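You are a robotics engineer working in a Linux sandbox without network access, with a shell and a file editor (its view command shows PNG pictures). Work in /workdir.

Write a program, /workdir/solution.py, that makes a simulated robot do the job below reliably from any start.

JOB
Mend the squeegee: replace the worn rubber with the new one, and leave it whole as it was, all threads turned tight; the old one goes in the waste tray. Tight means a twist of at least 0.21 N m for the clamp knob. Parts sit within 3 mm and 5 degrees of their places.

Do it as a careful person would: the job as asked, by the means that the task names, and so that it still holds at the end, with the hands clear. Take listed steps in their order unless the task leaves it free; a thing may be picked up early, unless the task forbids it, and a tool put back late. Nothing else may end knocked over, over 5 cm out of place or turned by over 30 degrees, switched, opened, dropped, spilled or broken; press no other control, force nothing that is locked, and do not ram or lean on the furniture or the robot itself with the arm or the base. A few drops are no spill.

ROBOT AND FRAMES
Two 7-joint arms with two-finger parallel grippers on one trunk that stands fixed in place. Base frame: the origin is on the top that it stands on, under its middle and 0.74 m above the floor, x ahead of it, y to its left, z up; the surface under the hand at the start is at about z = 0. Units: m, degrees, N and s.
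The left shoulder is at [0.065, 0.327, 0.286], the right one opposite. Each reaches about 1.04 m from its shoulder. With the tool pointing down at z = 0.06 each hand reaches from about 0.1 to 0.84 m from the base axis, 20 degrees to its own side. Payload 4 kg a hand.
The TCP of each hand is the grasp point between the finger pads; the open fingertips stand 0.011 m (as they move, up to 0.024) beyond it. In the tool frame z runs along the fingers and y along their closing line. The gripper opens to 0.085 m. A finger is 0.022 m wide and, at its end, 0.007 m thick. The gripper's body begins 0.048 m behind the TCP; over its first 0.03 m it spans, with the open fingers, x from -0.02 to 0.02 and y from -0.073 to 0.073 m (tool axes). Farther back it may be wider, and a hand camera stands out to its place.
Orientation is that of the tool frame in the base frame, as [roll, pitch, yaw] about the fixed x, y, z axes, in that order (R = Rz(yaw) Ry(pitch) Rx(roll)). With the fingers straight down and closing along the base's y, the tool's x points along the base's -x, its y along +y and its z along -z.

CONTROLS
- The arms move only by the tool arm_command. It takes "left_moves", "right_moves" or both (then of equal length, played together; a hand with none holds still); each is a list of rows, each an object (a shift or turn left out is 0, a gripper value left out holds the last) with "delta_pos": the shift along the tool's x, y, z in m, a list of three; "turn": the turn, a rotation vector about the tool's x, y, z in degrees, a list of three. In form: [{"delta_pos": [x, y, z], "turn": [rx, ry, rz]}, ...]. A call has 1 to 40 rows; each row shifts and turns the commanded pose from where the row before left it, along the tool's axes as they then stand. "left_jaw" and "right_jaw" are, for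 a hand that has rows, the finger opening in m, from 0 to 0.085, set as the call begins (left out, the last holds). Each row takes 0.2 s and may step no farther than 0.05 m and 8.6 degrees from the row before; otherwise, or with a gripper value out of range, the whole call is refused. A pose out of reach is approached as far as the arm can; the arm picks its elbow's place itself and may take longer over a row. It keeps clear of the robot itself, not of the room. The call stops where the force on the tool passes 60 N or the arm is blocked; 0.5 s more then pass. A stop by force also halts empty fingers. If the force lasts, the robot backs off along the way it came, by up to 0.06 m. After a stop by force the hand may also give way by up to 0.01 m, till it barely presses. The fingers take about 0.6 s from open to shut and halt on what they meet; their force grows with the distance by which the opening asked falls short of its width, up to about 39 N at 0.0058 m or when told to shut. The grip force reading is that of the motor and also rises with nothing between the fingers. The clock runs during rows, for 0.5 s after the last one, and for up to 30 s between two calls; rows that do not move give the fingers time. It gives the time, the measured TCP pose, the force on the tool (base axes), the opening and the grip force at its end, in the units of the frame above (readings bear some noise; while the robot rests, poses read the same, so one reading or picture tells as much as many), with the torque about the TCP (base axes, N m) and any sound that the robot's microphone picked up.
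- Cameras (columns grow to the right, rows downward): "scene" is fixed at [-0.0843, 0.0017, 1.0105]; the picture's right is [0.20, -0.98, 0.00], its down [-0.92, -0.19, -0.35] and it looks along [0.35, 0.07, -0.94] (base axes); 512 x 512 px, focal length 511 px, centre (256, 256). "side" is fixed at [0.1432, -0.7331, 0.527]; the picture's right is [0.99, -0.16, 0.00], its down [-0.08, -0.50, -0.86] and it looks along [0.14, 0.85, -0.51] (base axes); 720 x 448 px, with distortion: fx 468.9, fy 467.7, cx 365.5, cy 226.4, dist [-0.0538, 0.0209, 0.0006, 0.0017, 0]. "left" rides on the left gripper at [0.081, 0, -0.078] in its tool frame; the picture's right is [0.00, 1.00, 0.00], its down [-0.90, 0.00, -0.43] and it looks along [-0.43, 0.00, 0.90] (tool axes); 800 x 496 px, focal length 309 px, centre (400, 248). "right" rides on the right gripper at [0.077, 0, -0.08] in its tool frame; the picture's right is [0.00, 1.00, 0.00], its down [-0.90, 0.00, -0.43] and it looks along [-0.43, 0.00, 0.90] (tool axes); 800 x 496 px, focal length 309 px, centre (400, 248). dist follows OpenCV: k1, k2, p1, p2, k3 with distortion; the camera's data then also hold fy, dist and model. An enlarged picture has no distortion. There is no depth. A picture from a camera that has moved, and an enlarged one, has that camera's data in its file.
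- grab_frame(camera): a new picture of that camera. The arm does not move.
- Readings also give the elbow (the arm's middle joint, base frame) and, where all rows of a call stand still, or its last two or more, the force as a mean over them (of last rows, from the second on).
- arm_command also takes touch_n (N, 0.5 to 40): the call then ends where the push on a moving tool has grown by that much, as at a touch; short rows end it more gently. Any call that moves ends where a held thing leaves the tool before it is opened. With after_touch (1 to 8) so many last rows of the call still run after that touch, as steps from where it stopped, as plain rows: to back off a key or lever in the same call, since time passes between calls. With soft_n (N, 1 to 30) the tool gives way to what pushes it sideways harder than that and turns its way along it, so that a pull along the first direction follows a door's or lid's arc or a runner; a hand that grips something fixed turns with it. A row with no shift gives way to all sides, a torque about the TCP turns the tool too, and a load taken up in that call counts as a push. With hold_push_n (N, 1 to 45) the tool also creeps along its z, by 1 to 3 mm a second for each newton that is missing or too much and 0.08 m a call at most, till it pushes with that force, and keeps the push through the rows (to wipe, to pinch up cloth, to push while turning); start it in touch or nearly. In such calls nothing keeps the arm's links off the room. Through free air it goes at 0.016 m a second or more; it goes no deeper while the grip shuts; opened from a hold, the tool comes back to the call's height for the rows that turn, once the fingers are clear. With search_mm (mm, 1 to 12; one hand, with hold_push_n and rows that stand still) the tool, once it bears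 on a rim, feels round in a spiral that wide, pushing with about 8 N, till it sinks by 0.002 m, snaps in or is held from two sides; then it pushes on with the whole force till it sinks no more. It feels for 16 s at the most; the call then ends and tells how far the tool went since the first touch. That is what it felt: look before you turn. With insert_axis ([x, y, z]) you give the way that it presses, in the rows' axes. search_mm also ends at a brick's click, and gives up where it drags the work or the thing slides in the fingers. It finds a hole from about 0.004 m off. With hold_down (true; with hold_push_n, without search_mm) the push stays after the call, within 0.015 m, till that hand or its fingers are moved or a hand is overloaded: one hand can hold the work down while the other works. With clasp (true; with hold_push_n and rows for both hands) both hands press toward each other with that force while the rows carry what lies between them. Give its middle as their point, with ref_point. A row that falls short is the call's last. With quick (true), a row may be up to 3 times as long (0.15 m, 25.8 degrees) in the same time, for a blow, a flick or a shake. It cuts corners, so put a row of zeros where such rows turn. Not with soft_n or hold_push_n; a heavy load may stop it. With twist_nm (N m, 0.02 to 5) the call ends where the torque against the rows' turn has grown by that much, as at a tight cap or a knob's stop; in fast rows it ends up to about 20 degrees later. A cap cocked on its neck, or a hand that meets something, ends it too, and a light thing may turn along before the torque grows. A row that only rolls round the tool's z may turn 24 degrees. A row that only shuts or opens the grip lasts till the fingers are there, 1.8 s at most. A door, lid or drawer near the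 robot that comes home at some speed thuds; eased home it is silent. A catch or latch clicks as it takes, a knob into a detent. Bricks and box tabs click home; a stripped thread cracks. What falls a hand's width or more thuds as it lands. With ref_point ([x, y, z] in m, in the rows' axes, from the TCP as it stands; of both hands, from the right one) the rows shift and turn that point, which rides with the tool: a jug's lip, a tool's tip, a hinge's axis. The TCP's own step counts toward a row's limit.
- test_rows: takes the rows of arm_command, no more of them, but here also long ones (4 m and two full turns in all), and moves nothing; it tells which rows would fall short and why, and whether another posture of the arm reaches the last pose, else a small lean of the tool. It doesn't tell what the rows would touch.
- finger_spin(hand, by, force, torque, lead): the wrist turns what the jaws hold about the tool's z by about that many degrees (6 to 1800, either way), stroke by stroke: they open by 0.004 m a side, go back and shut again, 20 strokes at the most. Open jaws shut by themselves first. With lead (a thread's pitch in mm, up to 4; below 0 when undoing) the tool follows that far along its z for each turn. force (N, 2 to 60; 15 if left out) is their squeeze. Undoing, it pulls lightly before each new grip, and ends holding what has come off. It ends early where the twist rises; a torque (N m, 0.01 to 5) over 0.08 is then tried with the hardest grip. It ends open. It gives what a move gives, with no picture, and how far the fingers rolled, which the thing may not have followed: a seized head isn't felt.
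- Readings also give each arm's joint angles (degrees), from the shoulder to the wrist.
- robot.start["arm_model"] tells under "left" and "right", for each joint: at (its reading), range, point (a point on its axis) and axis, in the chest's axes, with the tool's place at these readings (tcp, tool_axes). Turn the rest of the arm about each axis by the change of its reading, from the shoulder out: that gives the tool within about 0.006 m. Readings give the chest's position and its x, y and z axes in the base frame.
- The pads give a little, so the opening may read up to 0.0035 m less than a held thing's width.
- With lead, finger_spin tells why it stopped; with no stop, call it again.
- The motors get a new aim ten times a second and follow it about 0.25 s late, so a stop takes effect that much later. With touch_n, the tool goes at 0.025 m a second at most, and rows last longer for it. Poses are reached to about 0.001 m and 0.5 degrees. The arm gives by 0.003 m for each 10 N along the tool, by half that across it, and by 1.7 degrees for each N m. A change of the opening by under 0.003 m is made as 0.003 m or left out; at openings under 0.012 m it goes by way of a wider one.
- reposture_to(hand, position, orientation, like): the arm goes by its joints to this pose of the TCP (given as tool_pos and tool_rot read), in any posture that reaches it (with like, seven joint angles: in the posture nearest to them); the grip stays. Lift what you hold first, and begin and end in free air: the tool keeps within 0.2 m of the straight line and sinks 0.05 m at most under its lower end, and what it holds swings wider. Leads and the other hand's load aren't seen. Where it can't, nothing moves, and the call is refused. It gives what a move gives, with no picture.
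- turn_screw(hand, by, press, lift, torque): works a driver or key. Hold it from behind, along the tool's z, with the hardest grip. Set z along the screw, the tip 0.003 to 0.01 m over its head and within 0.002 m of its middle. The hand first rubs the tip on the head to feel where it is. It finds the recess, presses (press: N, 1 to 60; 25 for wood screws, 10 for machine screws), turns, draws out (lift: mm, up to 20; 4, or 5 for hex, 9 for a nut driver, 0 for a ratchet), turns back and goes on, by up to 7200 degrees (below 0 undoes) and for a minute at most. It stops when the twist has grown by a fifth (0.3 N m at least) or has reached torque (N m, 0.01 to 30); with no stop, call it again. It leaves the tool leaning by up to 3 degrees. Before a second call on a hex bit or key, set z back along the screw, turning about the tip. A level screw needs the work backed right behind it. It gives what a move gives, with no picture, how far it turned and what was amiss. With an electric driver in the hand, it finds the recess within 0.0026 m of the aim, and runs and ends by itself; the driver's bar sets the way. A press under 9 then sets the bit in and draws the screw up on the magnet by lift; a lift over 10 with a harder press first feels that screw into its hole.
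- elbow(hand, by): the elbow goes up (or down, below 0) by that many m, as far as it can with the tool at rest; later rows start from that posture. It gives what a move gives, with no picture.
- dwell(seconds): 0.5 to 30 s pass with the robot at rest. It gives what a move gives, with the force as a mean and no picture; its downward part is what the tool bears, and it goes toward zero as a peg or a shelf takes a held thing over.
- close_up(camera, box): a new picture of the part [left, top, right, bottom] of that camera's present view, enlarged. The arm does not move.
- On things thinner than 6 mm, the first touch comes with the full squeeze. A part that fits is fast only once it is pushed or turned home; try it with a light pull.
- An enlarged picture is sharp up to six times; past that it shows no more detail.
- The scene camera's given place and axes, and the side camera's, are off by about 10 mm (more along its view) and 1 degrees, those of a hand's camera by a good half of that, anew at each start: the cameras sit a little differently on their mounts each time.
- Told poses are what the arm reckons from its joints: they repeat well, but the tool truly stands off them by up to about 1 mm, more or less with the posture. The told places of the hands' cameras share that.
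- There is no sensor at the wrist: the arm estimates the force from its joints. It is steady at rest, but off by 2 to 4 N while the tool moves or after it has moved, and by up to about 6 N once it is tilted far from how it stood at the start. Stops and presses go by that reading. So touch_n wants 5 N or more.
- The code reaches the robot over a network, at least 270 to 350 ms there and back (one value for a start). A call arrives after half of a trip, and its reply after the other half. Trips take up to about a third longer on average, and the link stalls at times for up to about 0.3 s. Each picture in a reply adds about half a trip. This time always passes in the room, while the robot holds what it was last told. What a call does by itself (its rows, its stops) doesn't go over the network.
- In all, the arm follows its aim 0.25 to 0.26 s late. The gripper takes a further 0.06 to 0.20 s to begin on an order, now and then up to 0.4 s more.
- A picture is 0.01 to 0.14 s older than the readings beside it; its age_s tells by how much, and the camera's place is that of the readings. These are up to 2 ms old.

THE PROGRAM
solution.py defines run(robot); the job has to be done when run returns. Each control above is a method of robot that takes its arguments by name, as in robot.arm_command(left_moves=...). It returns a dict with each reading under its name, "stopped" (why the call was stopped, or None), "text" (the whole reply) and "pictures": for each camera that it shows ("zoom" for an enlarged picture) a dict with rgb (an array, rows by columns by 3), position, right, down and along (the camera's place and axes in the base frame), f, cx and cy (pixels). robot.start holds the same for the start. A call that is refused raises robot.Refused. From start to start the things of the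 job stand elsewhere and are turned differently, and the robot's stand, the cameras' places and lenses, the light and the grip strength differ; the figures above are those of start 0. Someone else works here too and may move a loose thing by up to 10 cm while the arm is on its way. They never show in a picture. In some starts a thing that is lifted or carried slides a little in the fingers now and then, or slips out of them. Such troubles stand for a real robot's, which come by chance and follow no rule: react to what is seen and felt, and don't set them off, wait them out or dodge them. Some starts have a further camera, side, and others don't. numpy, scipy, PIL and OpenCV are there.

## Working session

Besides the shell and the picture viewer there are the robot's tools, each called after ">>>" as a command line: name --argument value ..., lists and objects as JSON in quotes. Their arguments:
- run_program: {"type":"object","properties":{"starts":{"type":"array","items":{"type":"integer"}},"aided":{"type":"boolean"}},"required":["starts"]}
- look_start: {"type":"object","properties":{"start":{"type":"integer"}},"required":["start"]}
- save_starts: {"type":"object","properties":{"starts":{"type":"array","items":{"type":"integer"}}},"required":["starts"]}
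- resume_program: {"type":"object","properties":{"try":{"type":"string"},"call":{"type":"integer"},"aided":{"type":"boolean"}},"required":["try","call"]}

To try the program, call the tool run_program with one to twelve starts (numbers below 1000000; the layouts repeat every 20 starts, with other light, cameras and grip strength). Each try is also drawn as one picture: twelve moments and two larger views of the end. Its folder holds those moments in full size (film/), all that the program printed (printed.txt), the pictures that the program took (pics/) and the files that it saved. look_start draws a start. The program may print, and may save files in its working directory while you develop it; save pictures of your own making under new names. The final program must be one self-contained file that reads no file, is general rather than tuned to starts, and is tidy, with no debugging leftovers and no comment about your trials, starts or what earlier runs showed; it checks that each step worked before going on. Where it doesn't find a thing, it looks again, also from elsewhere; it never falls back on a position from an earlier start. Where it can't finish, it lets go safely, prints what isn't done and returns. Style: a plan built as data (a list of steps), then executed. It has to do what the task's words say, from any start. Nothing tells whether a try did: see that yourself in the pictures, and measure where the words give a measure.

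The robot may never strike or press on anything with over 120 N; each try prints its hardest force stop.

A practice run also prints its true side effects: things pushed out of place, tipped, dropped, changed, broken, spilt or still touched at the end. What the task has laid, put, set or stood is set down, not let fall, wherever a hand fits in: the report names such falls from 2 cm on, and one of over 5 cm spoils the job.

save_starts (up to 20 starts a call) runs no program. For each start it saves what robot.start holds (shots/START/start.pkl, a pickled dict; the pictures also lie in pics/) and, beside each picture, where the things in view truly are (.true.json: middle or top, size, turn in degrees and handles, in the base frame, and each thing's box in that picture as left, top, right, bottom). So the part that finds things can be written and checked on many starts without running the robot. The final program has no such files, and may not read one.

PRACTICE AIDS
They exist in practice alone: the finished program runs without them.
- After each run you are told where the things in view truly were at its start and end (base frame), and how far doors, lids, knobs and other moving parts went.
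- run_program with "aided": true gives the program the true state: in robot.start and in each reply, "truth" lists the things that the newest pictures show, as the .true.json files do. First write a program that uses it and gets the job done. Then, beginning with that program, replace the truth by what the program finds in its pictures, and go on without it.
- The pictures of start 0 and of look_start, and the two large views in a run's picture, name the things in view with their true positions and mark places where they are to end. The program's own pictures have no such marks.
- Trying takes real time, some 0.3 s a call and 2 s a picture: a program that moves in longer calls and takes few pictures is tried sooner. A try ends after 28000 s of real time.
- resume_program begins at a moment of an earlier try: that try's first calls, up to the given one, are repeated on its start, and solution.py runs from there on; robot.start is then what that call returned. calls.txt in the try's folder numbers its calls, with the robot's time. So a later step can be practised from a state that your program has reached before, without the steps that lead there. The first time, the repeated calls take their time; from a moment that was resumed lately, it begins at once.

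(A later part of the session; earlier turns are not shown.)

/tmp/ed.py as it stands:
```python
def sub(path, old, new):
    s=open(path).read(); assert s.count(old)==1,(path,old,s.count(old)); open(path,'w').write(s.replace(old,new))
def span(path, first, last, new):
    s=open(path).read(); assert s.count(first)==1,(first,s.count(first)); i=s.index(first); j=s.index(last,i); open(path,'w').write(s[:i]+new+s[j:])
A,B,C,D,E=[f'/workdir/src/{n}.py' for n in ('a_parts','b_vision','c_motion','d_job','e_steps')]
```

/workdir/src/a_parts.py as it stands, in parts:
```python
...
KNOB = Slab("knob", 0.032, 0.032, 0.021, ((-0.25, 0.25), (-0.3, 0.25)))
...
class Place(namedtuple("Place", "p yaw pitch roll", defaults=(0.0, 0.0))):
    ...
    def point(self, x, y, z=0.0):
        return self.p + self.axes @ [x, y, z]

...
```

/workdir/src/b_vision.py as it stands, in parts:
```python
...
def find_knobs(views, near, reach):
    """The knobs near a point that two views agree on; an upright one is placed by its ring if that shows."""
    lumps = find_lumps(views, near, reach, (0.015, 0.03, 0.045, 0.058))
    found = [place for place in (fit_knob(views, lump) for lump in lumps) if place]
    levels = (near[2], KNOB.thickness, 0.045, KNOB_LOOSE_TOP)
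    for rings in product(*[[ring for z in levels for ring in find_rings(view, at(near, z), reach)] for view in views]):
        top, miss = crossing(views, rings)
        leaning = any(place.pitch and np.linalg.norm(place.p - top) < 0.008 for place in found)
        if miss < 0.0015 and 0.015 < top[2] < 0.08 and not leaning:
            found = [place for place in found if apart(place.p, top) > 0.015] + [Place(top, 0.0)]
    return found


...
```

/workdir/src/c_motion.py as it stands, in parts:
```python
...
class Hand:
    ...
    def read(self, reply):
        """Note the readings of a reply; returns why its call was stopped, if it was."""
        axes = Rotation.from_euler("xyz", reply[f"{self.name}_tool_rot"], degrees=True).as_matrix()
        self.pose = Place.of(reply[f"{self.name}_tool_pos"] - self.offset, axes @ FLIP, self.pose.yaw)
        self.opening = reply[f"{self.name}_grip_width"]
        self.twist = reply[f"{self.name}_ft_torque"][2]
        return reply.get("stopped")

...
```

>>> run_program --starts '[1,2,4,6,9,13]' --aided true

```text
start 1: the program ran to its end; ended at 584 s after 313 calls; force stops 0; side effects: none; picture: runs/027_start1/film.png
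truly, at the start (base frame, m): new rubber middle [0.316, 0.317, 0.019], turned -113.0 degrees; clamp bar middle [0.364, 0.01, 0.04], turned -90.0 degrees; clamp knob middle [0.378, 0.076, 0.045], turned -90.0 degrees; clamp knob middle [0.378, -0.056, 0.045], turned -90.0 degrees; worn rubber middle [0.34, 0.01, 0.025], turned -90.0 degrees; waste top [0.355, -0.339, 0.004], turned -109.0 degrees; squeegee leaflet middle [0.612, -0.05, 0.133], turned -101.0 degrees; squeegee holder middle [0.37, 0.01, 0.032], turned -90.0 degrees; waste tray middle [0.355, -0.339, 0.015], turned -109.0 degrees; ribbed rest middle [0.316, 0.317, 0.007], turned -113.0 degrees; carton middle [0.72, -0.45, 0.04], turned -85.0 degrees
truly, at the end (base frame, m): new rubber middle [0.316, 0.317, 0.019], turned -113.0 degrees; clamp bar middle [0.363, 0.009, 0.04], turned -90.0 degrees; clamp knob middle [0.25, 0.141, 0.011], turned 32.0 degrees; clamp knob middle [0.197, -0.103, 0.015], turned 51.0 degrees; worn rubber middle [0.34, 0.009, 0.025], turned -90.0 degrees; waste top [0.355, -0.339, 0.004], turned -109.0 degrees
[241 s, step 4]    TEST drop
[411 s, step 5]    TEST drop
[435 s, step 5]    the second knob does not lie as expected
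[453 s, step 5]    the second knob does not lie as expected
[469 s, step 5]    the second knob does not lie as expected
[517 s, step 5]    the second knob does not lie as expected
[566 s, step 5]    the second knob does not lie as expected
[572 s, step 5] Not done new
Traceback (most recent call last):
  File "solution.py", line 1659, in run
    elif _TEST: _TEST(Mending(robot))
                ~~~~~^^^^^^^^^^^^^^^^
  File "solution.py", line 1696, in _TEST
    _go(job, job.take_off, k1); _go(job, job.take_off, k2); _go(job, job.clear_away, job.bar)
                                ~~~^^^^^^^^^^^^^^^^^^^^^^^
  File "solution.py", line 1692, in _go
    print('Not done', action.__name__); job.retire(); raise SystemError('test failed')
                                                      ^^^^^^^^^^^^^^^^^^^^^^^^^^^^^^^^
SystemError: test failed

real 472 robot 583.5

start 2: the program ran to its end; ended at 1623 s after 1152 calls; force stops 0; side effects: none; picture: runs/027_start2/film.png
truly, at the start (base frame, m): new rubber middle [0.231, 0.309, 0.019], turned -112.0 degrees; clamp bar middle [0.314, 0.06, 0.04], turned -90.0 degrees; clamp knob middle [0.328, 0.126, 0.045], turned -90.0 degrees; clamp knob middle [0.328, -0.006, 0.045], turned -90.0 degrees; worn rubber middle [0.29, 0.06, 0.025], turned -90.0 degrees; waste top [0.391, -0.296, 0.004], turned -85.0 degrees; squeegee leaflet middle [0.543, 0.152, 0.133], turned -91.0 degrees; waste tray middle [0.391, -0.296, 0.015], turned -85.0 degrees; squeegee holder middle [0.32, 0.06, 0.032], turned -90.0 degrees; ribbed rest middle [0.231, 0.309, 0.007], turned -112.0 degrees
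truly, at the end (base frame, m): new rubber middle [0.29, 0.06, 0.025], turned -90.0 degrees; clamp bar middle [0.314, 0.06, 0.04], turned -90.0 degrees; clamp knob middle [0.111, 0.133, 0.011], turned 129.0 degrees; clamp knob middle [0.255, -0.179, 0.015], turned 70.0 degrees; worn rubber middle [0.393, -0.295, 0.009], turned -85.0 degrees; waste top [0.391, -0.296, 0.004], turned -85.0 degrees; waste tray middle [0.391, -0.296, 0.015], turned -85.0 degrees; squeegee holder middle [0.32, 0.06, 0.032], turned -90.0 degrees
[243 s, step 4]    TEST drop
[432 s, step 5]    TEST drop
[456 s, step 5]    the second knob does not lie as expected
[473 s, step 5]    the second knob does not lie as expected
[540 s, step 5]    the second knob does not lie as expected
[609 s, step 6]    TEST drop
[682 s, step 7]    TEST drop
[762 s, step 8]    TEST drop
[840 s, step 9]    TEST drop
[934 s, step 10]    what the hand held has slipped out
[989 s, step 11]    TEST drop
[1069 s, step 12]    TEST drop
[1127 s, step 13]    TEST drop
[1188 s, step 14]    TEST drop
[1237 s, step 14]    the first knob does not lie as expected
[1350 s, step 15]    TEST drop
[1449 s, step 16]    TEST drop
[1489 s, step 16]    the second knob does not lie as expected
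[1506 s, step 16]    the second knob does not lie as expected
[1557 s, step 16]    the second knob does not lie as expected
[1561 s, step 16]    the left hand fell short of its goal
[1570 s, step 16]    no hand reaches there
[1601 s, step 16]    no hand reaches there
[1601 s, step 16] Not done put_on
Traceback (most recent call last):
  File "solution.py", line 1659, in run
    elif _TEST: _TEST(Mending(robot))
                ~~~~~^^^^^^^^^^^^^^^^
  File "solution.py", line 1701, in _TEST
    _go(job, job.put_on, k); _go(job, job.clear_away, k)
    ~~~^^^^^^^^^^^^^^^^^^^^
  File "solution.py", line 1692, in _go
    print('Not done', action.__name__); job.retire(); raise SystemError('test failed')
                                                      ^^^^^^^^^^^^^^^^^^^^^^^^^^^^^^^^
SystemError: test failed

real 1249 robot 1600.6

start 4: the program ran to its end; ended at 1734 s after 1118 calls; force stops 0; side effects: none; picture: runs/027_start4/film.png
truly, at the start (base frame, m): new rubber middle [0.392, 0.301, 0.019], turned -54.0 degrees; clamp bar middle [0.364, -0.04, 0.04], turned -90.0 degrees; clamp knob middle [0.378, 0.026, 0.045], turned -90.0 degrees; clamp knob middle [0.378, -0.106, 0.045], turned -90.0 degrees; worn rubber middle [0.34, -0.04, 0.025], turned -90.0 degrees; waste top [0.286, -0.376, 0.004], turned -58.0 degrees; squeegee leaflet middle [0.582, -0.104, 0.133], turned -99.0 degrees; squeegee holder middle [0.37, -0.04, 0.032], turned -90.0 degrees; ribbed rest middle [0.392, 0.301, 0.007], turned -54.0 degrees; waste tray middle [0.286, -0.376, 0.015], turned -58.0 degrees
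truly, at the end (base frame, m): new rubber middle [0.34, -0.039, 0.025], turned -90.0 degrees; clamp bar middle [0.364, -0.039, 0.04], turned -90.0 degrees; clamp knob middle [0.32, 0.192, 0.011], turned 114.0 degrees; clamp knob middle [0.181, -0.185, 0.011], turned -138.0 degrees; worn rubber middle [0.287, -0.377, 0.009], turned -58.0 degrees; waste top [0.287, -0.378, 0.004], turned -58.0 degrees
[241 s, step 4]    TEST drop
[296 s, step 4]    the first knob does not lie as expected
[475 s, step 5]    TEST drop
[536 s, step 6]    TEST drop
[598 s, step 7]    TEST drop
[688 s, step 8]    TEST drop
[773 s, step 9]    TEST drop
[842 s, step 10]    TEST drop
[902 s, step 11]    TEST drop
[960 s, step 12]    TEST drop
[1017 s, step 13]    TEST drop
[1074 s, step 14]    TEST drop
[1154 s, step 14]    the first knob does not lie as expected
[1256 s, step 15]    TEST drop
[1357 s, step 16]    TEST drop
[1416 s, step 17]    TEST drop
[1483 s, step 17]    the second knob does not lie as expected
[1557 s, step 18]    TEST drop
[1652 s, step 19]    TEST drop
real 1291 robot 1734.1

start 6: the program ran to its end; ended at 894 s after 544 calls; force stops 0; side effects: none; picture: runs/027_start6/film.png
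truly, at the start (base frame, m): new rubber middle [0.287, 0.347, 0.019], turned -119.0 degrees; clamp bar middle [0.364, 0.06, 0.04], turned -90.0 degrees; clamp knob middle [0.378, 0.126, 0.045], turned -90.0 degrees; clamp knob middle [0.378, -0.006, 0.045], turned -90.0 degrees; worn rubber middle [0.34, 0.06, 0.025], turned -90.0 degrees; waste top [0.288, -0.287, 0.004], turned -117.0 degrees; squeegee holder middle [0.37, 0.06, 0.032], turned -90.0 degrees; squeegee leaflet middle [0.666, 0.08, 0.133], turned -76.0 degrees; ribbed rest middle [0.287, 0.347, 0.007], turned -119.0 degrees; waste tray middle [0.288, -0.287, 0.015], turned -117.0 degrees
truly, at the end (base frame, m): new rubber middle [0.287, 0.347, 0.019], turned -119.0 degrees; clamp bar middle [0.147, 0.063, 0.012], turned -83.0 degrees; clamp knob middle [0.122, 0.098, 0.013], turned 20.0 degrees; clamp knob middle [0.219, -0.053, 0.015], turned -133.0 degrees; worn rubber middle [0.341, 0.06, 0.025], turned -90.0 degrees; waste top [0.289, -0.288, 0.004], turned -117.0 degrees
[241 s, step 4]    TEST drop
[427 s, step 5]    TEST drop
[465 s, step 5]    the second knob does not lie as expected
[482 s, step 5]    the second knob does not lie as expected
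[525 s, step 5]    something is in the way of the second knob
[612 s, step 6]    TEST drop
[639 s, step 6]    something is in the way of the clamp bar
[690 s, step 6]    something is in the way of the clamp bar
[742 s, step 6]    something is in the way of the clamp bar
[808 s, step 6]    the clamp bar does not lie flat on the bench
[864 s, step 6]    something is in the way of the clamp bar
[882 s, step 6] Not done clear_away
Traceback (most recent call last):
  File "solution.py", line 1659, in run
    elif _TEST: _TEST(Mending(robot))
                ~~~~~^^^^^^^^^^^^^^^^
  File "solution.py", line 1696, in _TEST
    _go(job, job.take_off, k1); _go(job, job.take_off, k2); _go(job, job.clear_away, job.bar)
                                                            ~~~^^^^^^^^^^^^^^^^^^^^^^^^^^^^^^
  File "solution.py", line 1692, in _go
    print('Not done', action.__name__); job.retire(); raise SystemError('test failed')
                                                      ^^^^^^^^^^^^^^^^^^^^^^^^^^^^^^^^
SystemError: test failed

real 718 robot 893.5

start 9: the program ran to its end; ended at 1304 s after 820 calls; force stops 0; side effects: none; picture: runs/027_start9/film.png
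truly, at the start (base frame, m): new rubber middle [0.277, 0.278, 0.019], turned -104.0 degrees; clamp bar middle [0.364, 0.01, 0.04], turned -90.0 degrees; clamp knob middle [0.378, 0.076, 0.045], turned -90.0 degrees; clamp knob middle [0.378, -0.056, 0.045], turned -90.0 degrees; worn rubber middle [0.34, 0.01, 0.025], turned -90.0 degrees; waste top [0.258, -0.278, 0.004], turned -79.0 degrees; squeegee leaflet middle [0.573, 0.073, 0.133], turned -97.0 degrees; squeegee holder middle [0.37, 0.01, 0.032], turned -90.0 degrees; waste tray middle [0.258, -0.278, 0.015], turned -79.0 degrees; carton middle [0.72, -0.45, 0.04], turned -85.0 degrees; ribbed rest middle [0.277, 0.278, 0.007], turned -104.0 degrees
truly, at the end (base frame, m): new rubber middle [0.34, 0.01, 0.025], turned -90.0 degrees; clamp bar middle [0.364, 0.01, 0.04], turned -90.0 degrees; clamp knob middle [0.257, 0.072, 0.013], turned 60.0 degrees; clamp knob middle [0.179, -0.037, 0.011], turned 48.0 degrees; worn rubber middle [0.259, -0.278, 0.009], turned -79.0 degrees; waste top [0.259, -0.279, 0.004], turned -79.0 degrees
[246 s, step 4]    TEST drop
[446 s, step 5]    TEST drop
[505 s, step 6]    TEST drop
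[597 s, step 7]    TEST drop
[695 s, step 8]    TEST drop
[768 s, step 9]    TEST drop
[851 s, step 10]    TEST drop
[914 s, step 11]    TEST drop
[999 s, step 12]    TEST drop
[1058 s, step 13]    TEST drop
[1155 s, step 14]    TEST drop
[1195 s, step 14]    the first knob does not lie as expected
[1217 s, step 14]    the first knob does not lie as expected
[1253 s, step 14]    the first knob does not lie as expected
[1273 s, step 14]    the first knob does not lie as expected
[1289 s, step 14]    the first knob does not lie as expected
[1293 s, step 14] Not done put_on
Traceback (most recent call last):
  File "solution.py", line 1659, in run
    elif _TEST: _TEST(Mending(robot))
                ~~~~~^^^^^^^^^^^^^^^^
  File "solution.py", line 1701, in _TEST
    _go(job, job.put_on, k); _go(job, job.clear_away, k)
    ~~~^^^^^^^^^^^^^^^^^^^^
  File "solution.py", line 1692, in _go
    print('Not done', action.__name__); job.retire(); raise SystemError('test failed')
                                                      ^^^^^^^^^^^^^^^^^^^^^^^^^^^^^^^^
SystemError: test failed

real 954 robot 1304.0

start 13: the program ran to its end; ended at 357 s after 194 calls; force stops 0; side effects: none; picture: runs/027_start13/film.png
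truly, at the start (base frame, m): new rubber middle [0.148, 0.202, 0.019], turned -96.0 degrees; clamp bar middle [0.264, -0.04, 0.04], turned -90.0 degrees; clamp knob middle [0.278, 0.026, 0.045], turned -90.0 degrees; clamp knob middle [0.278, -0.106, 0.045], turned -90.0 degrees; worn rubber middle [0.24, -0.04, 0.025], turned -90.0 degrees; waste top [0.267, -0.357, 0.004], turned -101.0 degrees; squeegee leaflet middle [0.513, 0.058, 0.133], turned -88.0 degrees; waste tray middle [0.267, -0.357, 0.015], turned -101.0 degrees; carton middle [0.62, -0.5, 0.04], turned -85.0 degrees; squeegee holder middle [0.27, -0.04, 0.032], turned -90.0 degrees; ribbed rest middle [0.148, 0.202, 0.007], turned -96.0 degrees
truly, at the end (base frame, m): new rubber middle [0.148, 0.202, 0.019], turned -96.0 degrees; clamp bar middle [0.264, -0.041, 0.04], turned -90.0 degrees; clamp knob middle [0.136, 0.055, 0.015], turned -125.0 degrees; clamp knob middle [0.278, -0.107, 0.045], turned -90.0 degrees; worn rubber middle [0.241, -0.041, 0.025], turned -90.0 degrees; waste top [0.267, -0.357, 0.004], turned -101.0 degrees
[246 s, step 4]    TEST drop
[317 s, step 4]    stopped in row 4 (right hand): the arm was blocked (forearm on something outside); the commanded pose is now the measured one
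[357 s, step 4]    no hand reaches there
[357 s, step 4]    no hand reaches there
[357 s, step 4]    no hand reaches there
[357 s, step 4]    no hand reaches there
[357 s, step 4] Not done new
Traceback (most recent call last):
  File "solution.py", line 1659, in run
    elif _TEST: _TEST(Mending(robot))
                ~~~~~^^^^^^^^^^^^^^^^
  File "solution.py", line 1696, in _TEST
    _go(job, job.take_off, k1); _go(job, job.take_off, k2); _go(job, job.clear_away, job.bar)
    ~~~^^^^^^^^^^^^^^^^^^^^^^^
  File "solution.py", line 1692, in _go
    print('Not done', action.__name__); job.retire(); raise SystemError('test failed')
                                                      ^^^^^^^^^^^^^^^^^^^^^^^^^^^^^^^^
SystemError: test failed

real 279 robot 356.8
```

```bash
cd /workdir; f(){ grep -v -E "settle|rolls|retired|state|touch$|finger_spin" runs/027_start$1/log.txt | sed -n "$2" | cut -c1-215; }; echo == 1; f 1 '/#18[0-9]\] DROP\|#19[0-9]\] DROP\|#2[0-9][0-9]\] DROP/,/Not done/p'; echo == 13; f 13 '/DROP/,/Not done/p'
```

```text
== 1
[408 #196] DROP second knob 7 15 [274.7 -54.6  72.5]
[411 #198] ##    TEST drop
[422 #207]   sight second knob at [199.9 -20.2   2.2] ypr 15.9 180.0 0.0 ASKEW ERR [-1.1 -0.2  1.7] -76.1 tilt 180
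[422 #208]   choose right cost 3.1 ([193.0, -15.0, 26.0], -40, -25, 0) ([204.0, -22.0, 24.0], -40, 65, 0)
[435 #217]   sight second knob at [200.5 -20.1  21.5] ypr 0.0 0.0 0.0 ASKEW ERR [-0.5 -0.1 -0. ] 88.0 tilt 180
[435 #217] ##    the second knob does not lie as expected
[440 #220]   choose right cost 1.4 ([200.0, -20.0, 32.0], -120, 0, 0) ([240.0, -10.0, 32.0], -120, 0, 0)
[453 #229]   sight second knob at [200.8 -19.2   2.5] ypr -100.1 180.0 0.0 ASKEW ERR [-0.2  0.8  2. ] -12.1 tilt 180
[453 #229] ##    the second knob does not lie as expected
[457 #232]   choose right cost 3.5 ([197.0, -12.0, 27.0], -60, -25, 0) ([204.0, -22.0, 24.0], -40, 65, 0)
[469 #241]   sight second knob at [200.6 -20.1  21.2] ypr 0.0 0.0 0.0 ASKEW ERR [-0.4 -0.1 -0.3] 88.0 tilt 180
[469 #241] ##    the second knob does not lie as expected
[474 #244]   choose right cost 1.4 ([201.0, -20.0, 32.0], 20, 0, 0) ([240.0, -10.0, 32.0], 20, 0, 0)
[486 #253]   sight second knob at [201.2 -20.1  20.1] ypr 0.0 0.0 0.0 ASKEW ERR [ 0.2 -0.1 -1.4] 88.0 tilt 180
[492 #255]   lower [ 0.3 -0.2 -0.1] [ 0.1  0.  -0.1] [60, 35, -7, 126, 13, 20, 122]
[496 #259]   in hand w=0.0296 [ 0.1  0.4 -8.6] [-20.1   0.    0.1] second knob at [201.1 -20.1  20.1] ypr 0.0 0.0 0.0 ASKEW ERR [ 0.1 -0.1 -1.4] 88.0 tilt 180
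[501 #263]   in hand w=0.0296 [ 0.1  0.4 -8.6] [-20.1   0.    0.1] second knob at [240.4 -10.2  31.7] ypr 0.1 0.0 0.0 ASKEW ERR [ 0.4 -0.2 -0.8] 88.1 tilt 180
[507 #266]   lower [-0.5  0.3  3.3] [ 0.1 -0.1  0.4] [53, 36, -10, 122, 14, 23, 126]
[517 #275]   sight second knob at [238.7 -10.7   1.1] ypr 4.0 180.0 0.0 ASKEW ERR [-0.3 -0.7  0.6] -88.0 tilt 180
[517 #275] ##    the second knob does not lie as expected
[521 #278]   choose right cost 4.7 ([235.0, -7.0, 27.0], -40, -15, 0) ([204.0, -112.0, 24.0], -40, 65, 0)
[534 #287]   sight second knob at [238.6 -10.6   0.7] ypr 14.0 180.0 0.0 ASKEW ERR [-0.4 -0.6  0.2] -78.0 tilt 180
[540 #289]   lower [0.1 0.3 1.7] [0.2 0.  0. ] [81, 40, 12, 118, 13, 30, 56]
[543 #291]   in hand w=0.0307 [ -2.   -0.8 -24.9] [  52.9 -171.1   12.1] second knob at [238.6 -10.6   0.7] ypr 14.0 180.0 -0.0 ASKEW ERR [-1.4 -0.6  0.2] -78.0 tilt 180
[549 #293]   in hand w=0.0307 [ -2.   -0.8 -24.9] [  52.9 -171.1   12.1] second knob at [184.6 -96.9  32. ] ypr -27.5 -106.0 52.7 ASKEW ERR [-0.5 -0.6  1.7] -85.5 tilt 100
[556 #297]   lower [0.1 0.3 6.2] [0. 0. 0.] [-25, 78, -43, 118, -1, 43, 133]
[566 #306]   sight second knob at [188.3 -96.   13.4] ypr 141.0 90.0 0.0 ASKEW ERR [-0.5  0.4 -1.6] -90.0 tilt 90
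[566 #306] ##    the second knob does not lie as expected
[572 #308] ## Not done new
== 13
[243 #116] DROP first knob 4 19 [235.2 -11.8  92.9]
[246 #118] ##    TEST drop
[256 #127]   sight first knob at [175.2 -16.6   2.1] ypr -0.9 180.0 0.0 ASKEW ERR [-60.8  -4.6 -60.4] -43.9 tilt 1
[272 #133]   > test_rows right hand would fall short: row 10, 11, 12 (row 10: the arm would meet the robot's body; short by 0.11 m and 40.0 degrees; another posture of the arm reaches the last pose)
[272 #135]   > test_rows right hand would fall short: row 10, 11, 12 (row 10: the arm would meet the robot's body; short by 0.124 m and 40.0 degrees; another posture of the arm reaches the last pose)
[272 #137]   > test_rows right hand would fall short: row 10, 12 (row 10: the arm would meet the robot's body; short by 0.091 m and 32.0 degrees; another posture of the arm reaches the last pose)
[272 #139]   > test_rows right hand would fall short: row 10, 12 (row 10: the arm would meet the robot's body; short by 0.1 m and 31.0 degrees; another posture of the arm reaches the last pose)
[272 #141]   > test_rows right hand would fall short: row 11, 12, 13 (row 11: the arm would meet the robot's body; short by 0.097 m and 41.0 degrees; another posture of the arm reaches the last pose)
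[272 #143]   > test_rows right hand would fall short: row 10, 11, 12 (row 10: the arm would meet the robot's body; short by 0.08 m and 27.0 degrees; another posture of the arm reaches the last pose)
[272 #145]   > test_rows right hand would fall short: row 10, 12 (row 10: the arm would meet the robot's body; short by 0.077 m and 24.0 degrees; another posture of the arm reaches the last pose)
[272 #147]   > test_rows right hand would fall short: row 11, 12, 13 (row 11: the arm would meet the robot's body; short by 0.099 m and 44.0 degrees; another posture of the arm reaches the last pose)
[272 #149]   > test_rows right hand would fall short: row 11, 13 (row 11: the arm would meet the robot's body; short by 0.089 m and 42.0 degrees; another posture of the arm reaches the last pose)
[272 #151]   choose right cost 899.5 ([180.0, -15.0, 28.0], -160, -15, 0) ([326.0, 174.0, 24.0], -20, 65, 0)
[300 #164]   sight first knob at [174.9 -15.2   1.1] ypr 53.9 180.0 0.0 ASKEW ERR [-61.1  -3.2 -61.4] 10.9 tilt 1
[305 #166]   lower [ 0.1 -0.1  1.6] [-0.1 -0.   0.2] [60, 40, -1, 117, -15, 36, -28]
[308 #168]   in hand w=0.0307 [ -1.4  -0.2 -25.1] [213.2 167.4  -8.2] first knob at [174.9 -15.2   1.1] ypr 53.9 180.0 0.0 ASKEW ERR [0.9 0.8 0.6] -58.1 tilt 180
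[317 #171]   > arm_command the right forearm leant on something, up to 22 N | stops so far: 1 | stopped in row 4 (right hand): the arm was blocked (forearm on something outside); the commanded pose is now the measur
[317 #171] ##    stopped in row 4 (right hand): the arm was blocked (forearm on something outside); the commanded pose is now the measured one
[317 #172]   choose right cost 4.1 ([310.0, 154.0, 43.0], -35, 56, 0) ([143.0, 50.0, 26.0], -35, 56, 0)
[319 #173]   > arm_command stops so far: 1
[323 #174]   > arm_command stops so far: 1
[323 #174]   in hand w=0.0307 [ -1.4  -0.2 -25.1] [213.2 167.4  -8.2] first knob at [124.8  61.8  30.3] ypr 157.2 112.3 -31.8 ASKEW ERR [-0.1 -0.9  1.7] -78.8 tilt 109
[325 #175]   > arm_command stops so far: 1
[326 #176]   > arm_command stops so far: 1
[331 #178]   lower [-0.8  0.6  7.3] [-0.  -0.1  0.2] [-4, 88, -68, 118, 43, 29, 70]
[332 #179]   > arm_command stops so far: 1
[334 #180]   > arm_command stops so far: 1
[335 #181]   > dwell stops so far: 1
[338 #184]   > arm_command stops so far: 1
[339 #185]   > dwell stops so far: 1
[341 #187]   > arm_command stops so far: 1
[341 #187]   sight first knob at [127.2  60.6  13.3] ypr 145.9 90.0 0.0 ASKEW ERR [-0.1 -0.3 -1.7] -89.1 tilt 90
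[343 #188]   > arm_command stops so far: 1
[345 #189]   > arm_command stops so far: 1
[348 #190]   > arm_command stops so far: 1
[350 #191]   > arm_command stops so far: 1
[352 #192]   > arm_command stops so far: 1
[354 #193]   > arm_command stops so far: 1
[357 #194]   > arm_command stops so far: 1
[357 #194] ##    no hand reaches there
[357 #194] ##    no hand reaches there
[357 #194] ##    no hand reaches there
[357 #194] ##    no hand reaches there
[357 #194] ## Not done new
```

```bash
cd /workdir; f(){ grep -v -E "settle|rolls|retired|state|touch$|finger_spin|test_rows" runs/027_start$1/log.txt | sed -n "$2" | cut -c1-200; }; echo == 9; f 9 '/^\[115[0-9] /,/Not done/p'; echo == 2; f 2 '/^\[144[0-9] /,/Not done/p'; echo == 6;  f 6 '/^\[42[0-9] /,/^\[66/p'
```

```text
== 9
[1151 #716] DROP first knob 7 15 [262.6  63.5  61.3]
[1155 #718] ##    TEST drop
[1165 #727]   sight first knob NONE
[1179 #740]   sight first knob at [251.7  76.1  18.7] ypr 146.5 40.0 0.0 ASKEW ERR [ 0.4  0.4 -2.3] 86.5 tilt 44
[1179 #741]   choose left cost 3.4 ([253.0, 75.0, 34.0], -34, -5, 0) ([261.0, 70.0, 32.0], 0, 35, 0)
[1195 #750]   sight first knob at [250.8  76.1  21. ] ypr 0.0 0.0 0.0 ERR [-6.2  4.1 -2.5] -60.0 tilt 44
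[1195 #750] ##    the first knob does not lie as expected
[1199 #753]   choose left cost 0.4 ([251.0, 76.0, 32.0], 120, 0, 0) ([377.0, 76.0, 72.0], 120, 0, 0)
[1206 #756]   stud [378.2  75.2  48. ] [ 0.8 -0.6  0. ]
[1217 #765]   sight first knob at [251.2  75.6  18.5] ypr 150.6 40.0 0.0 ASKEW ERR [ 0.1  0.3 -2.5] -89.4 tilt 44
[1217 #765] ##    the first knob does not lie as expected
[1233 #773]   choose right cost 2.0 ([253.0, 75.0, 34.0], -29, -5, 0) ([260.0, 66.0, 32.0], -20, 35, 0)
[1253 #786]   sight first knob at [250.7  75.7  21. ] ypr 0.0 0.0 0.0 ERR [-6.3  3.7 -2.5] -60.0 tilt 44
[1253 #786] ##    the first knob does not lie as expected
[1258 #789]   choose right cost 0.4 ([251.0, 76.0, 32.0], 20, 0, 0) ([377.0, 76.0, 72.0], 20, 0, 0)
[1262 #792]   stud [377.8  75.4  48. ] [ 0.4 -0.4  0. ]
[1273 #801]   sight first knob at [249.8  75.7  22.4] ypr 149.8 40.0 0.0 ASKEW ERR [-1.4  0.3  1.3] 89.8 tilt 44
[1273 #801] ##    the first knob does not lie as expected
[1277 #804]   choose right cost 1.7 ([252.0, 75.0, 38.0], -30, -5, 0) ([258.0, 62.0, 32.0], -40, 35, 0)
[1289 #813]   sight first knob at [250.6  75.6  21. ] ypr 0.0 0.0 0.0 ERR [-6.4  3.6 -2.5] -60.0 tilt 44
[1289 #813] ##    the first knob does not lie as expected
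[1293 #815] ## Not done put_on
== 2
[1442 #917]   in hand w=0.0308 [ -0.2  -0.1 -11. ] [-120.    -0.2   -0.2] second knob at [ 163.  -132.4   21. ] ypr 0.0 0.0 0.0 ERR [-0.   0.6 -0.5] 34.0 tilt 0
[1446 #919] DROP second knob 8 15 [250.5 -65.3  73.6]
[1449 #921] ##    TEST drop
[1459 #930]   sight second knob NONE
[1474 #943]   sight second knob at [ 213.7 -101.1    3.1] ypr -15.3 180.0 0.0 ASKEW ERR [-37.3 -35.1 -38.4] 18.7 tilt 0
[1474 #944]   choose left cost 4.1 ([206.0, -98.0, 27.0], -20, -25, 0) ([166.0, -106.0, 24.0], -20, 65, 0)
[1489 #953]   sight second knob at [ 213.8 -100.3   21.5] ypr 0.0 0.0 0.0 ASKEW ERR [-37.2 -34.3 -41. ] 34.0 tilt 0
[1489 #953] ##    the second knob does not lie as expected
[1493 #956]   choose left cost 1.8 ([214.0, -100.0, 32.0], 60, 0, 0) ([199.0, -90.0, 32.0], 60, 0, 0)
[1506 #965]   sight second knob at [ 212.8 -101.     3.1] ypr 3.9 180.0 0.0 ASKEW ERR [-38.2 -35.  -38.4] 37.9 tilt 0
[1506 #965] ##    the second knob does not lie as expected
[1510 #968]   choose left cost 4.2 ([221.0, -104.0, 27.0], 160, -25, 0) ([241.0, -174.0, 24.0], 160, 65, 0)
[1523 #977]   sight second knob at [ 214.4 -100.2    0.7] ypr 137.8 180.0 0.0 ASKEW ERR [-36.6 -34.2 -40.8] -8.2 tilt 0
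[1530 #979]   lower [ 1.7 -1.3  3.6] [-0.2  0.2  0. ] [41, 60, -34, 82, 13, 63, -53]
[1533 #981]   in hand w=0.0308 [ -2.4  -0.8 -26.8] [ -20.2 -156.9   -9.1] second knob at [ 214.4 -100.2    0.7] ypr 137.8 180.0 0.0 ASKEW ERR [0.4 0.8 0.2] 32.8 tilt 180
[1540 #983]   in hand w=0.0308 [ -2.4  -0.8 -26.8] [ -20.2 -156.9   -9.1] second knob at [ 263.6 -182.4   31.2] ypr 160.0 -90.2 -22.5 ASKEW ERR [-0.2  1.2  0.2] -90.0 tilt 90
[1546 #986]   lower [0.1 0.2 4.3] [ 0.1 -0.4  0.1] [97, 64, -6, 109, 97, 69, -172]
[1557 #995]   sight second knob at [ 264.5 -182.1   14. ] ypr -17.0 90.0 0.0 ASKEW ERR [-0.6 -0.  -1. ] -87.0 tilt 90
[1557 #995] ##    the second knob does not lie as expected
[1561 #997]   > arm_command left hand out of reach, approached as far as the arm can: row 2 (row 2: the arm would meet the robot's body; short by 0.005 m and 0.0 degrees)
[1561 #997] ##    the left hand fell short of its goal
[1565 #1004]   > arm_command left hand out of reach, approached as far as the arm can: row 1 (row 1: the arm would meet the robot's body; short by 0.036 m and 0.0 degrees)
[1566 #1005]   > arm_command left hand out of reach, approached as far as the arm can: row 1 (row 1: the arm would meet the robot's body; short by 0.019 m and 7.0 degrees)
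[1567 #1006]   > arm_command left hand out of reach, approached as far as the arm can: row 1 (row 1: the arm would meet the robot's body; short by 0.03 m and 7.0 degrees)
[1568 #1007]   > arm_command left hand out of reach, approached as far as the arm can: row 1 (row 1: the arm would meet the robot's body; short by 0.043 m and 5.0 degrees)
[1569 #1008]   > arm_command left hand out of reach, approached as far as the arm can: row 1 (row 1: the arm would meet the robot's body; short by 0.044 m and 4.0 degrees)
[1570 #1009]   > arm_command left hand out of reach, approached as far as the arm can: row 1 (row 1: the arm would meet the robot's body; short by 0.045 m and 4.0 degrees)
[1570 #1075] ##    no hand reaches there
[1596 #1082]   > arm_command left hand out of reach, approached as far as the arm can: row 1 (row 1: the arm would meet the robot's body; short by 0.019 m and 7.0 degrees)
[1598 #1083]   > arm_command left hand out of reach, approached as far as the arm can: row 1 (row 1: the arm would meet the robot's body; short by 0.03 m and 7.0 degrees)
[1598 #1084]   > arm_command left hand out of reach, approached as far as the arm can: row 1 (row 1: the arm would meet the robot's body; short by 0.043 m and 5.0 degrees)
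[1600 #1085]   > arm_command left hand out of reach, approached as far as the arm can: row 1 (row 1: the arm would meet the robot's body; short by 0.044 m and 4.0 degrees)
[1601 #1086]   > arm_command left hand out of reach, approached as far as the arm can: row 1 (row 1: the arm would meet the robot's body; short by 0.045 m and 4.0 degrees)
[1601 #1152] ##    no hand reaches there
[1601 #1152] ## Not done put_on
== 6
[422 #198]   in hand w=0.0299 [  1.5  -0.  -10.5] [-0.4 -0.3 -0.1] second knob at [379.3  -6.7  65.9] ypr 0.0 0.0 0.0 ERR [ 0.3 -0.7 -0.6] -41.0 tilt 1
[424 #199] DROP second knob 0 15 [378.   -6.8  90.5]
[427 #201] ##    TEST drop
[437 #210]   sight second knob NONE
[451 #223]   sight second knob at [237.1  34.8   3. ] ypr 15.8 180.0 0.0 ASKEW ERR [-0.9 -0.2  2.5] -69.2 tilt 180
[451 #224]   choose right cost 4.1 ([231.0, 40.0, 27.0], -40, -25, 0) ([203.0, -81.0, 24.0], -40, 65, 0)
[465 #233]   sight second knob at [238.5  34.2  20.6] ypr 0.0 0.0 0.0 ASKEW ERR [ 0.5 -0.8 -0.9] -85.0 tilt 180
[465 #233] ##    the second knob does not lie as expected
[469 #236]   choose right cost 1.3 ([238.0, 34.0, 31.0], -120, 0, 0) ([249.0, 21.0, 32.0], -120, 0, 0)
[482 #245]   sight second knob at [238.1  35.3   2. ] ypr 42.0 180.0 0.0 ASKEW ERR [0.1 0.3 1.5] -43.0 tilt 180
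[482 #245] ##    the second knob does not lie as expected
[486 #254]   choose right cost 5.3 ([230.0, 32.0, 26.0], 20, -25, 0) ([203.0, -81.0, 24.0], -40, 65, 0)
[503 #263]   sight second knob at [237.   33.8   0.9] ypr -23.8 180.0 0.0 ASKEW ERR [-1.  -1.2  0.4] 71.2 tilt 180
[509 #265]   lower [-1.  -0.8  3.2] [ 0.2 -0.   0.1] [110, 45, 41, 132, 74, -6, 44]
[512 #267]   in hand w=0.0304 [ -2.9  -0.4 -26.9] [ -41.2 -161.5  -17.1] second knob at [237.   33.8   0.9] ypr -23.8 -180.0 0.0 ASKEW ERR [-1.  -1.2  0.4] 71.2 tilt 180
[518 #269]   in hand w=0.0304 [ -2.9  -0.4 -26.9] [ -41.2 -161.5  -17.1] second knob at [183.9 -65.   33.5] ypr -40.1 -90.0 -44.5 ASKEW ERR [ 0.9 -0.7  1.5] 89.9 tilt 90
[525 #273]   lower [-0.2 -0.  18. ] [ 0.1 -0.6  0.2] [-24, 79, -49, 118, 2, 41, 124]
[525 #273] ##    something is in the way of the second knob
[525 #274]   choose right cost 1.6 ([204.0, -81.0, 38.0], -40, 64, 0) ([264.0, -22.0, 24.0], -40, 64, 0)
[529 #276]   in hand w=0.0304 [ -2.9  -0.4 -26.9] [ -41.2 -161.5  -17.1] second knob at [244.2  -5.3  32.9] ypr -40.2 -90.6 -44.0 ASKEW ERR [ 0.3 -1.   1.9] 89.8 tilt 90
[535 #279]   lower [-0.9 -0.1  9. ] [0.1 0.  0.3] [-16, 81, -52, 104, 1, 47, 121]
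[545 #288]   sight second knob NONE
[562 #302]   sight second knob at [271.1 -28.   21. ] ypr 0.0 0.0 0.0 ERR [-0.9 -0.  -0.5] -52.0 tilt 0
[566 #305]   choose right cost 1.2 ([271.0, -28.0, 32.0], 0, 0, 0) ([249.0, -9.0, 32.0], 0, 0, 0)
[570 #308]   sight second knob at [271.1 -28.   21. ] ypr 0.0 0.0 0.0 ERR [-0.9 -0.  -0.5] -52.0 tilt 0
[573 #310]   lower [0.  0.4 0.3] [ 0.2 -0.1  0.1] [29, 42, -37, 120, 47, 33, 80]
[576 #313]   in hand w=0.0308 [ -0.1  -0.1 -11.2] [-0.1 -0.3  0. ] second knob at [271.2 -28.   21. ] ypr 0.0 -0.0 0.0 ERR [-0.8 -1.  -0.5] -52.0 tilt 0
[581 #317]   in hand w=0.0308 [  0.1  -0.  -11.2] [-0.1 -0.3  0. ] second knob at [249.8  -8.9  31. ] ypr -0.1 -0.4 0.2 ERR [-0.1 -0.9 -0.5] -52.1 tilt 1
[585 #319]   lower [-0.5  0.4  3.9] [ 0.  -0.1  0.1] [34, 42, -37, 120, 47, 34, 76]
[590 #323]   sight second knob at [248.8  -9.3  21. ] ypr 0.0 0.0 0.0 ERR [-0.2 -0.3 -0.5] -52.0 tilt 0
[590 #323] STEP clear_away clamp bar
[590 #324]   choose right cost 2.9 ([364.0, 68.0, 60.0], -90, 0, 0) ([170.0, 69.0, 31.0], -90, 0, 0)
[598 #328]   sight clamp bar at [363.5  59.4  34.5] ypr -90.3 0.0 0.0 ERR [-0.5 -0.6  0. ] -0.3 tilt 0
[602 #330]   lower [0.5 0.  0. ] [0.2 0.1 0.1] [40, 44, -20, 94, 20, 45, 21]
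[604 #333]   in hand w=0.0139 [  7.7  -0.6 -25.8] [-0.2 -0.2 -0. ] clamp bar at [363.6  59.8  35. ] ypr -90.3 -0.0 0.1 ERR [-0.4 -0.2  0.5] -0.3 tilt 0
[609 #335] DROP clamp bar 6 14 [281.4  68.4  71.7]
[612 #337] ##    TEST drop
[616 #341]   sight clamp bar at [253.2  59.5   5. ] ypr -79.8 0.0 0.0 ERR [-0.8 -0.5 -0.5] 0.2 tilt 0
[616 #342]   choose right cost 2.2 ([252.0, 67.0, 31.0], -80, 0, 0) ([170.0, 69.0, 31.0], -90, 0, 0)
[622 #346]   sight clamp bar at [253.5  59.4   5. ] ypr -79.7 0.0 0.0 ERR [-0.5 -0.6 -0.5] 0.3 tilt 0
[626 #348]   lower [ 0.2 -0.   0.1] [ 0.  -0.  -0.1] [51, 43, -20, 106, 24, 35, 15]
[629 #351]   in hand w=0.0139 [  8.   -0.5 -25.7] [-0.2 -0.2  0.1] clamp bar at [253.   59.2   5.5] ypr -79.8 0.0 -0.0 ERR [ 0.  -0.8 -0. ] 0.2 tilt 0
[635 #355]   in hand w=0.0139 [  8.   -0.5 -25.7] [-0.2 -0.2  0.1] clamp bar at [169.8  63.8  20.8] ypr -90.3 -0.1 0.4 ERR [-0.3 -0.2 -1.7] -0.3 tilt 10
[639 #357]   lower [-0.7 -1.1 20.2] [-0.3  0.   0.1] [62, 38, -17, 112, 19, 33, -3]
[639 #357] ##    something is in the way of the clamp bar
[639 #358]   choose right cost 1.5 ([170.0, 68.0, 47.0], -90, 0, 0) ([170.0, 69.0, 31.0], -90, 0, 0)
[643 #362]   in hand w=0.0139 [  8.   -0.5 -25.7] [-0.2 -0.2  0.1] clamp bar at [169.3  64.5  20.7] ypr -90.2 0.3 0.2 ERR [ 0.3 -0.5 -0.8] -0.2 tilt 10
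[648 #365]   lower [ 0.5 -0.7 20.1] [-0.2  0.2 -0.2] [62, 38, -17, 112, 19, 33, -2]
[650 #366]   lower [ 0.1  0.5 26.8] [-0.  -0.   0.1] [62, 38, -17, 112, 19, 33, -3]
[660 #375]   sight clamp bar at [170.2  60.3  22.1] ypr -90.4 -10.0 1.0 ASKEW ERR [-0.9 -0.7 -0.5] -0.4 tilt 10
```

```bash
cd /workdir/dev; cat > /tmp/e1.py <<'EOF'
exec(open('/tmp/ed.py').read())
sub(B,'''        leaning = any(place.pitch and np.linalg.norm(place.p - top) < 0.008 for place in found)
        if miss < 0.0015 and 0.015 < top[2] < 0.08 and not leaning:''','''        tumbled = any(place.pitch and np.linalg.norm(place.point(0, 0, -KNOB.thickness / 2) - top) < 0.018 for place in found)
        if miss < 0.0015 and 0.015 < top[2] < 0.08 and not tumbled:''')
EOF
python3 /tmp/e1.py; time python3 t16.py 027_start1 027_start9 027_start2 027_start4 027_start6 027_start13; grep -n "first knob" ../runs/027_start6/log.txt | cut -c1-200 | head -20
```

```text
17:[108 #65] STEP new first knob
20:[116 #69]   sight first knob at [377.7 125.9  55. ] ypr 0.0 0.0 0.0 ERR [-0.3 -0.1 -0.5] -90.0 tilt 0
23:[234 #112]   in hand w=0.0299 [  0.5  -0.  -10.5] [ 0.   0.1 -0.1] first knob at [378.6 125.6  66.2] ypr 0.0 -0.0 0.0 ERR [-0.4 -0.4 -0.3] -40.0 tilt 0
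24:[238 #114] DROP first knob 7 16 [281.7 111.1  72.6]
26:[252 #125]   sight first knob at [260.1 105.5  21. ] ypr 0.0 0.0 0.0 ERR [-6.9 -1.5 -2.5] -42.0 tilt 41
29:[258 #130]   sight first knob at [260.  105.4  21. ] ypr 0.0 0.0 0.0 ERR [-7.  -1.6 -2.5] -42.0 tilt 41
31:[265 #135]   in hand w=0.0299 [ -0.8   0.3 -10.9] [ 0.1 -0.2 -0.2] first knob at [259.3 106.4  21. ] ypr 0.0 0.0 0.0 ERR [-7.7 -0.6 -2.5] -44.0 tilt 41
32:[270 #139]   in hand w=0.0299 [ -0.8   0.3 -10.9] [ 0.1 -0.2 -0.2] first knob at [250.1 101.   30.6] ypr 0.5 -0.6 -0.4 ERR [-7.7 -0.1 -2.9] -44.5 tilt 42
36:[284 #150]   sight first knob at [250.2  96.3  21. ] ypr 0.0 0.0 0.0 ERR [-6.8 -1.7 -2.5] -38.0 tilt 41Traceback (most recent call last):
  File "/workdir/dev/t16.py", line 28, in <module>
    sheet(ims,10)
    ~~~~~^^^^^^^^
  File "/workdir/dev/tools.py", line 7, in sheet
    h=max(i.shape[0] for i in ims); w=max(i.shape[1] for i in ims)
ValueError: max() iterable argument is empty

real	0m2.887s
user	0m0.964s
sys	0m0.551s
```

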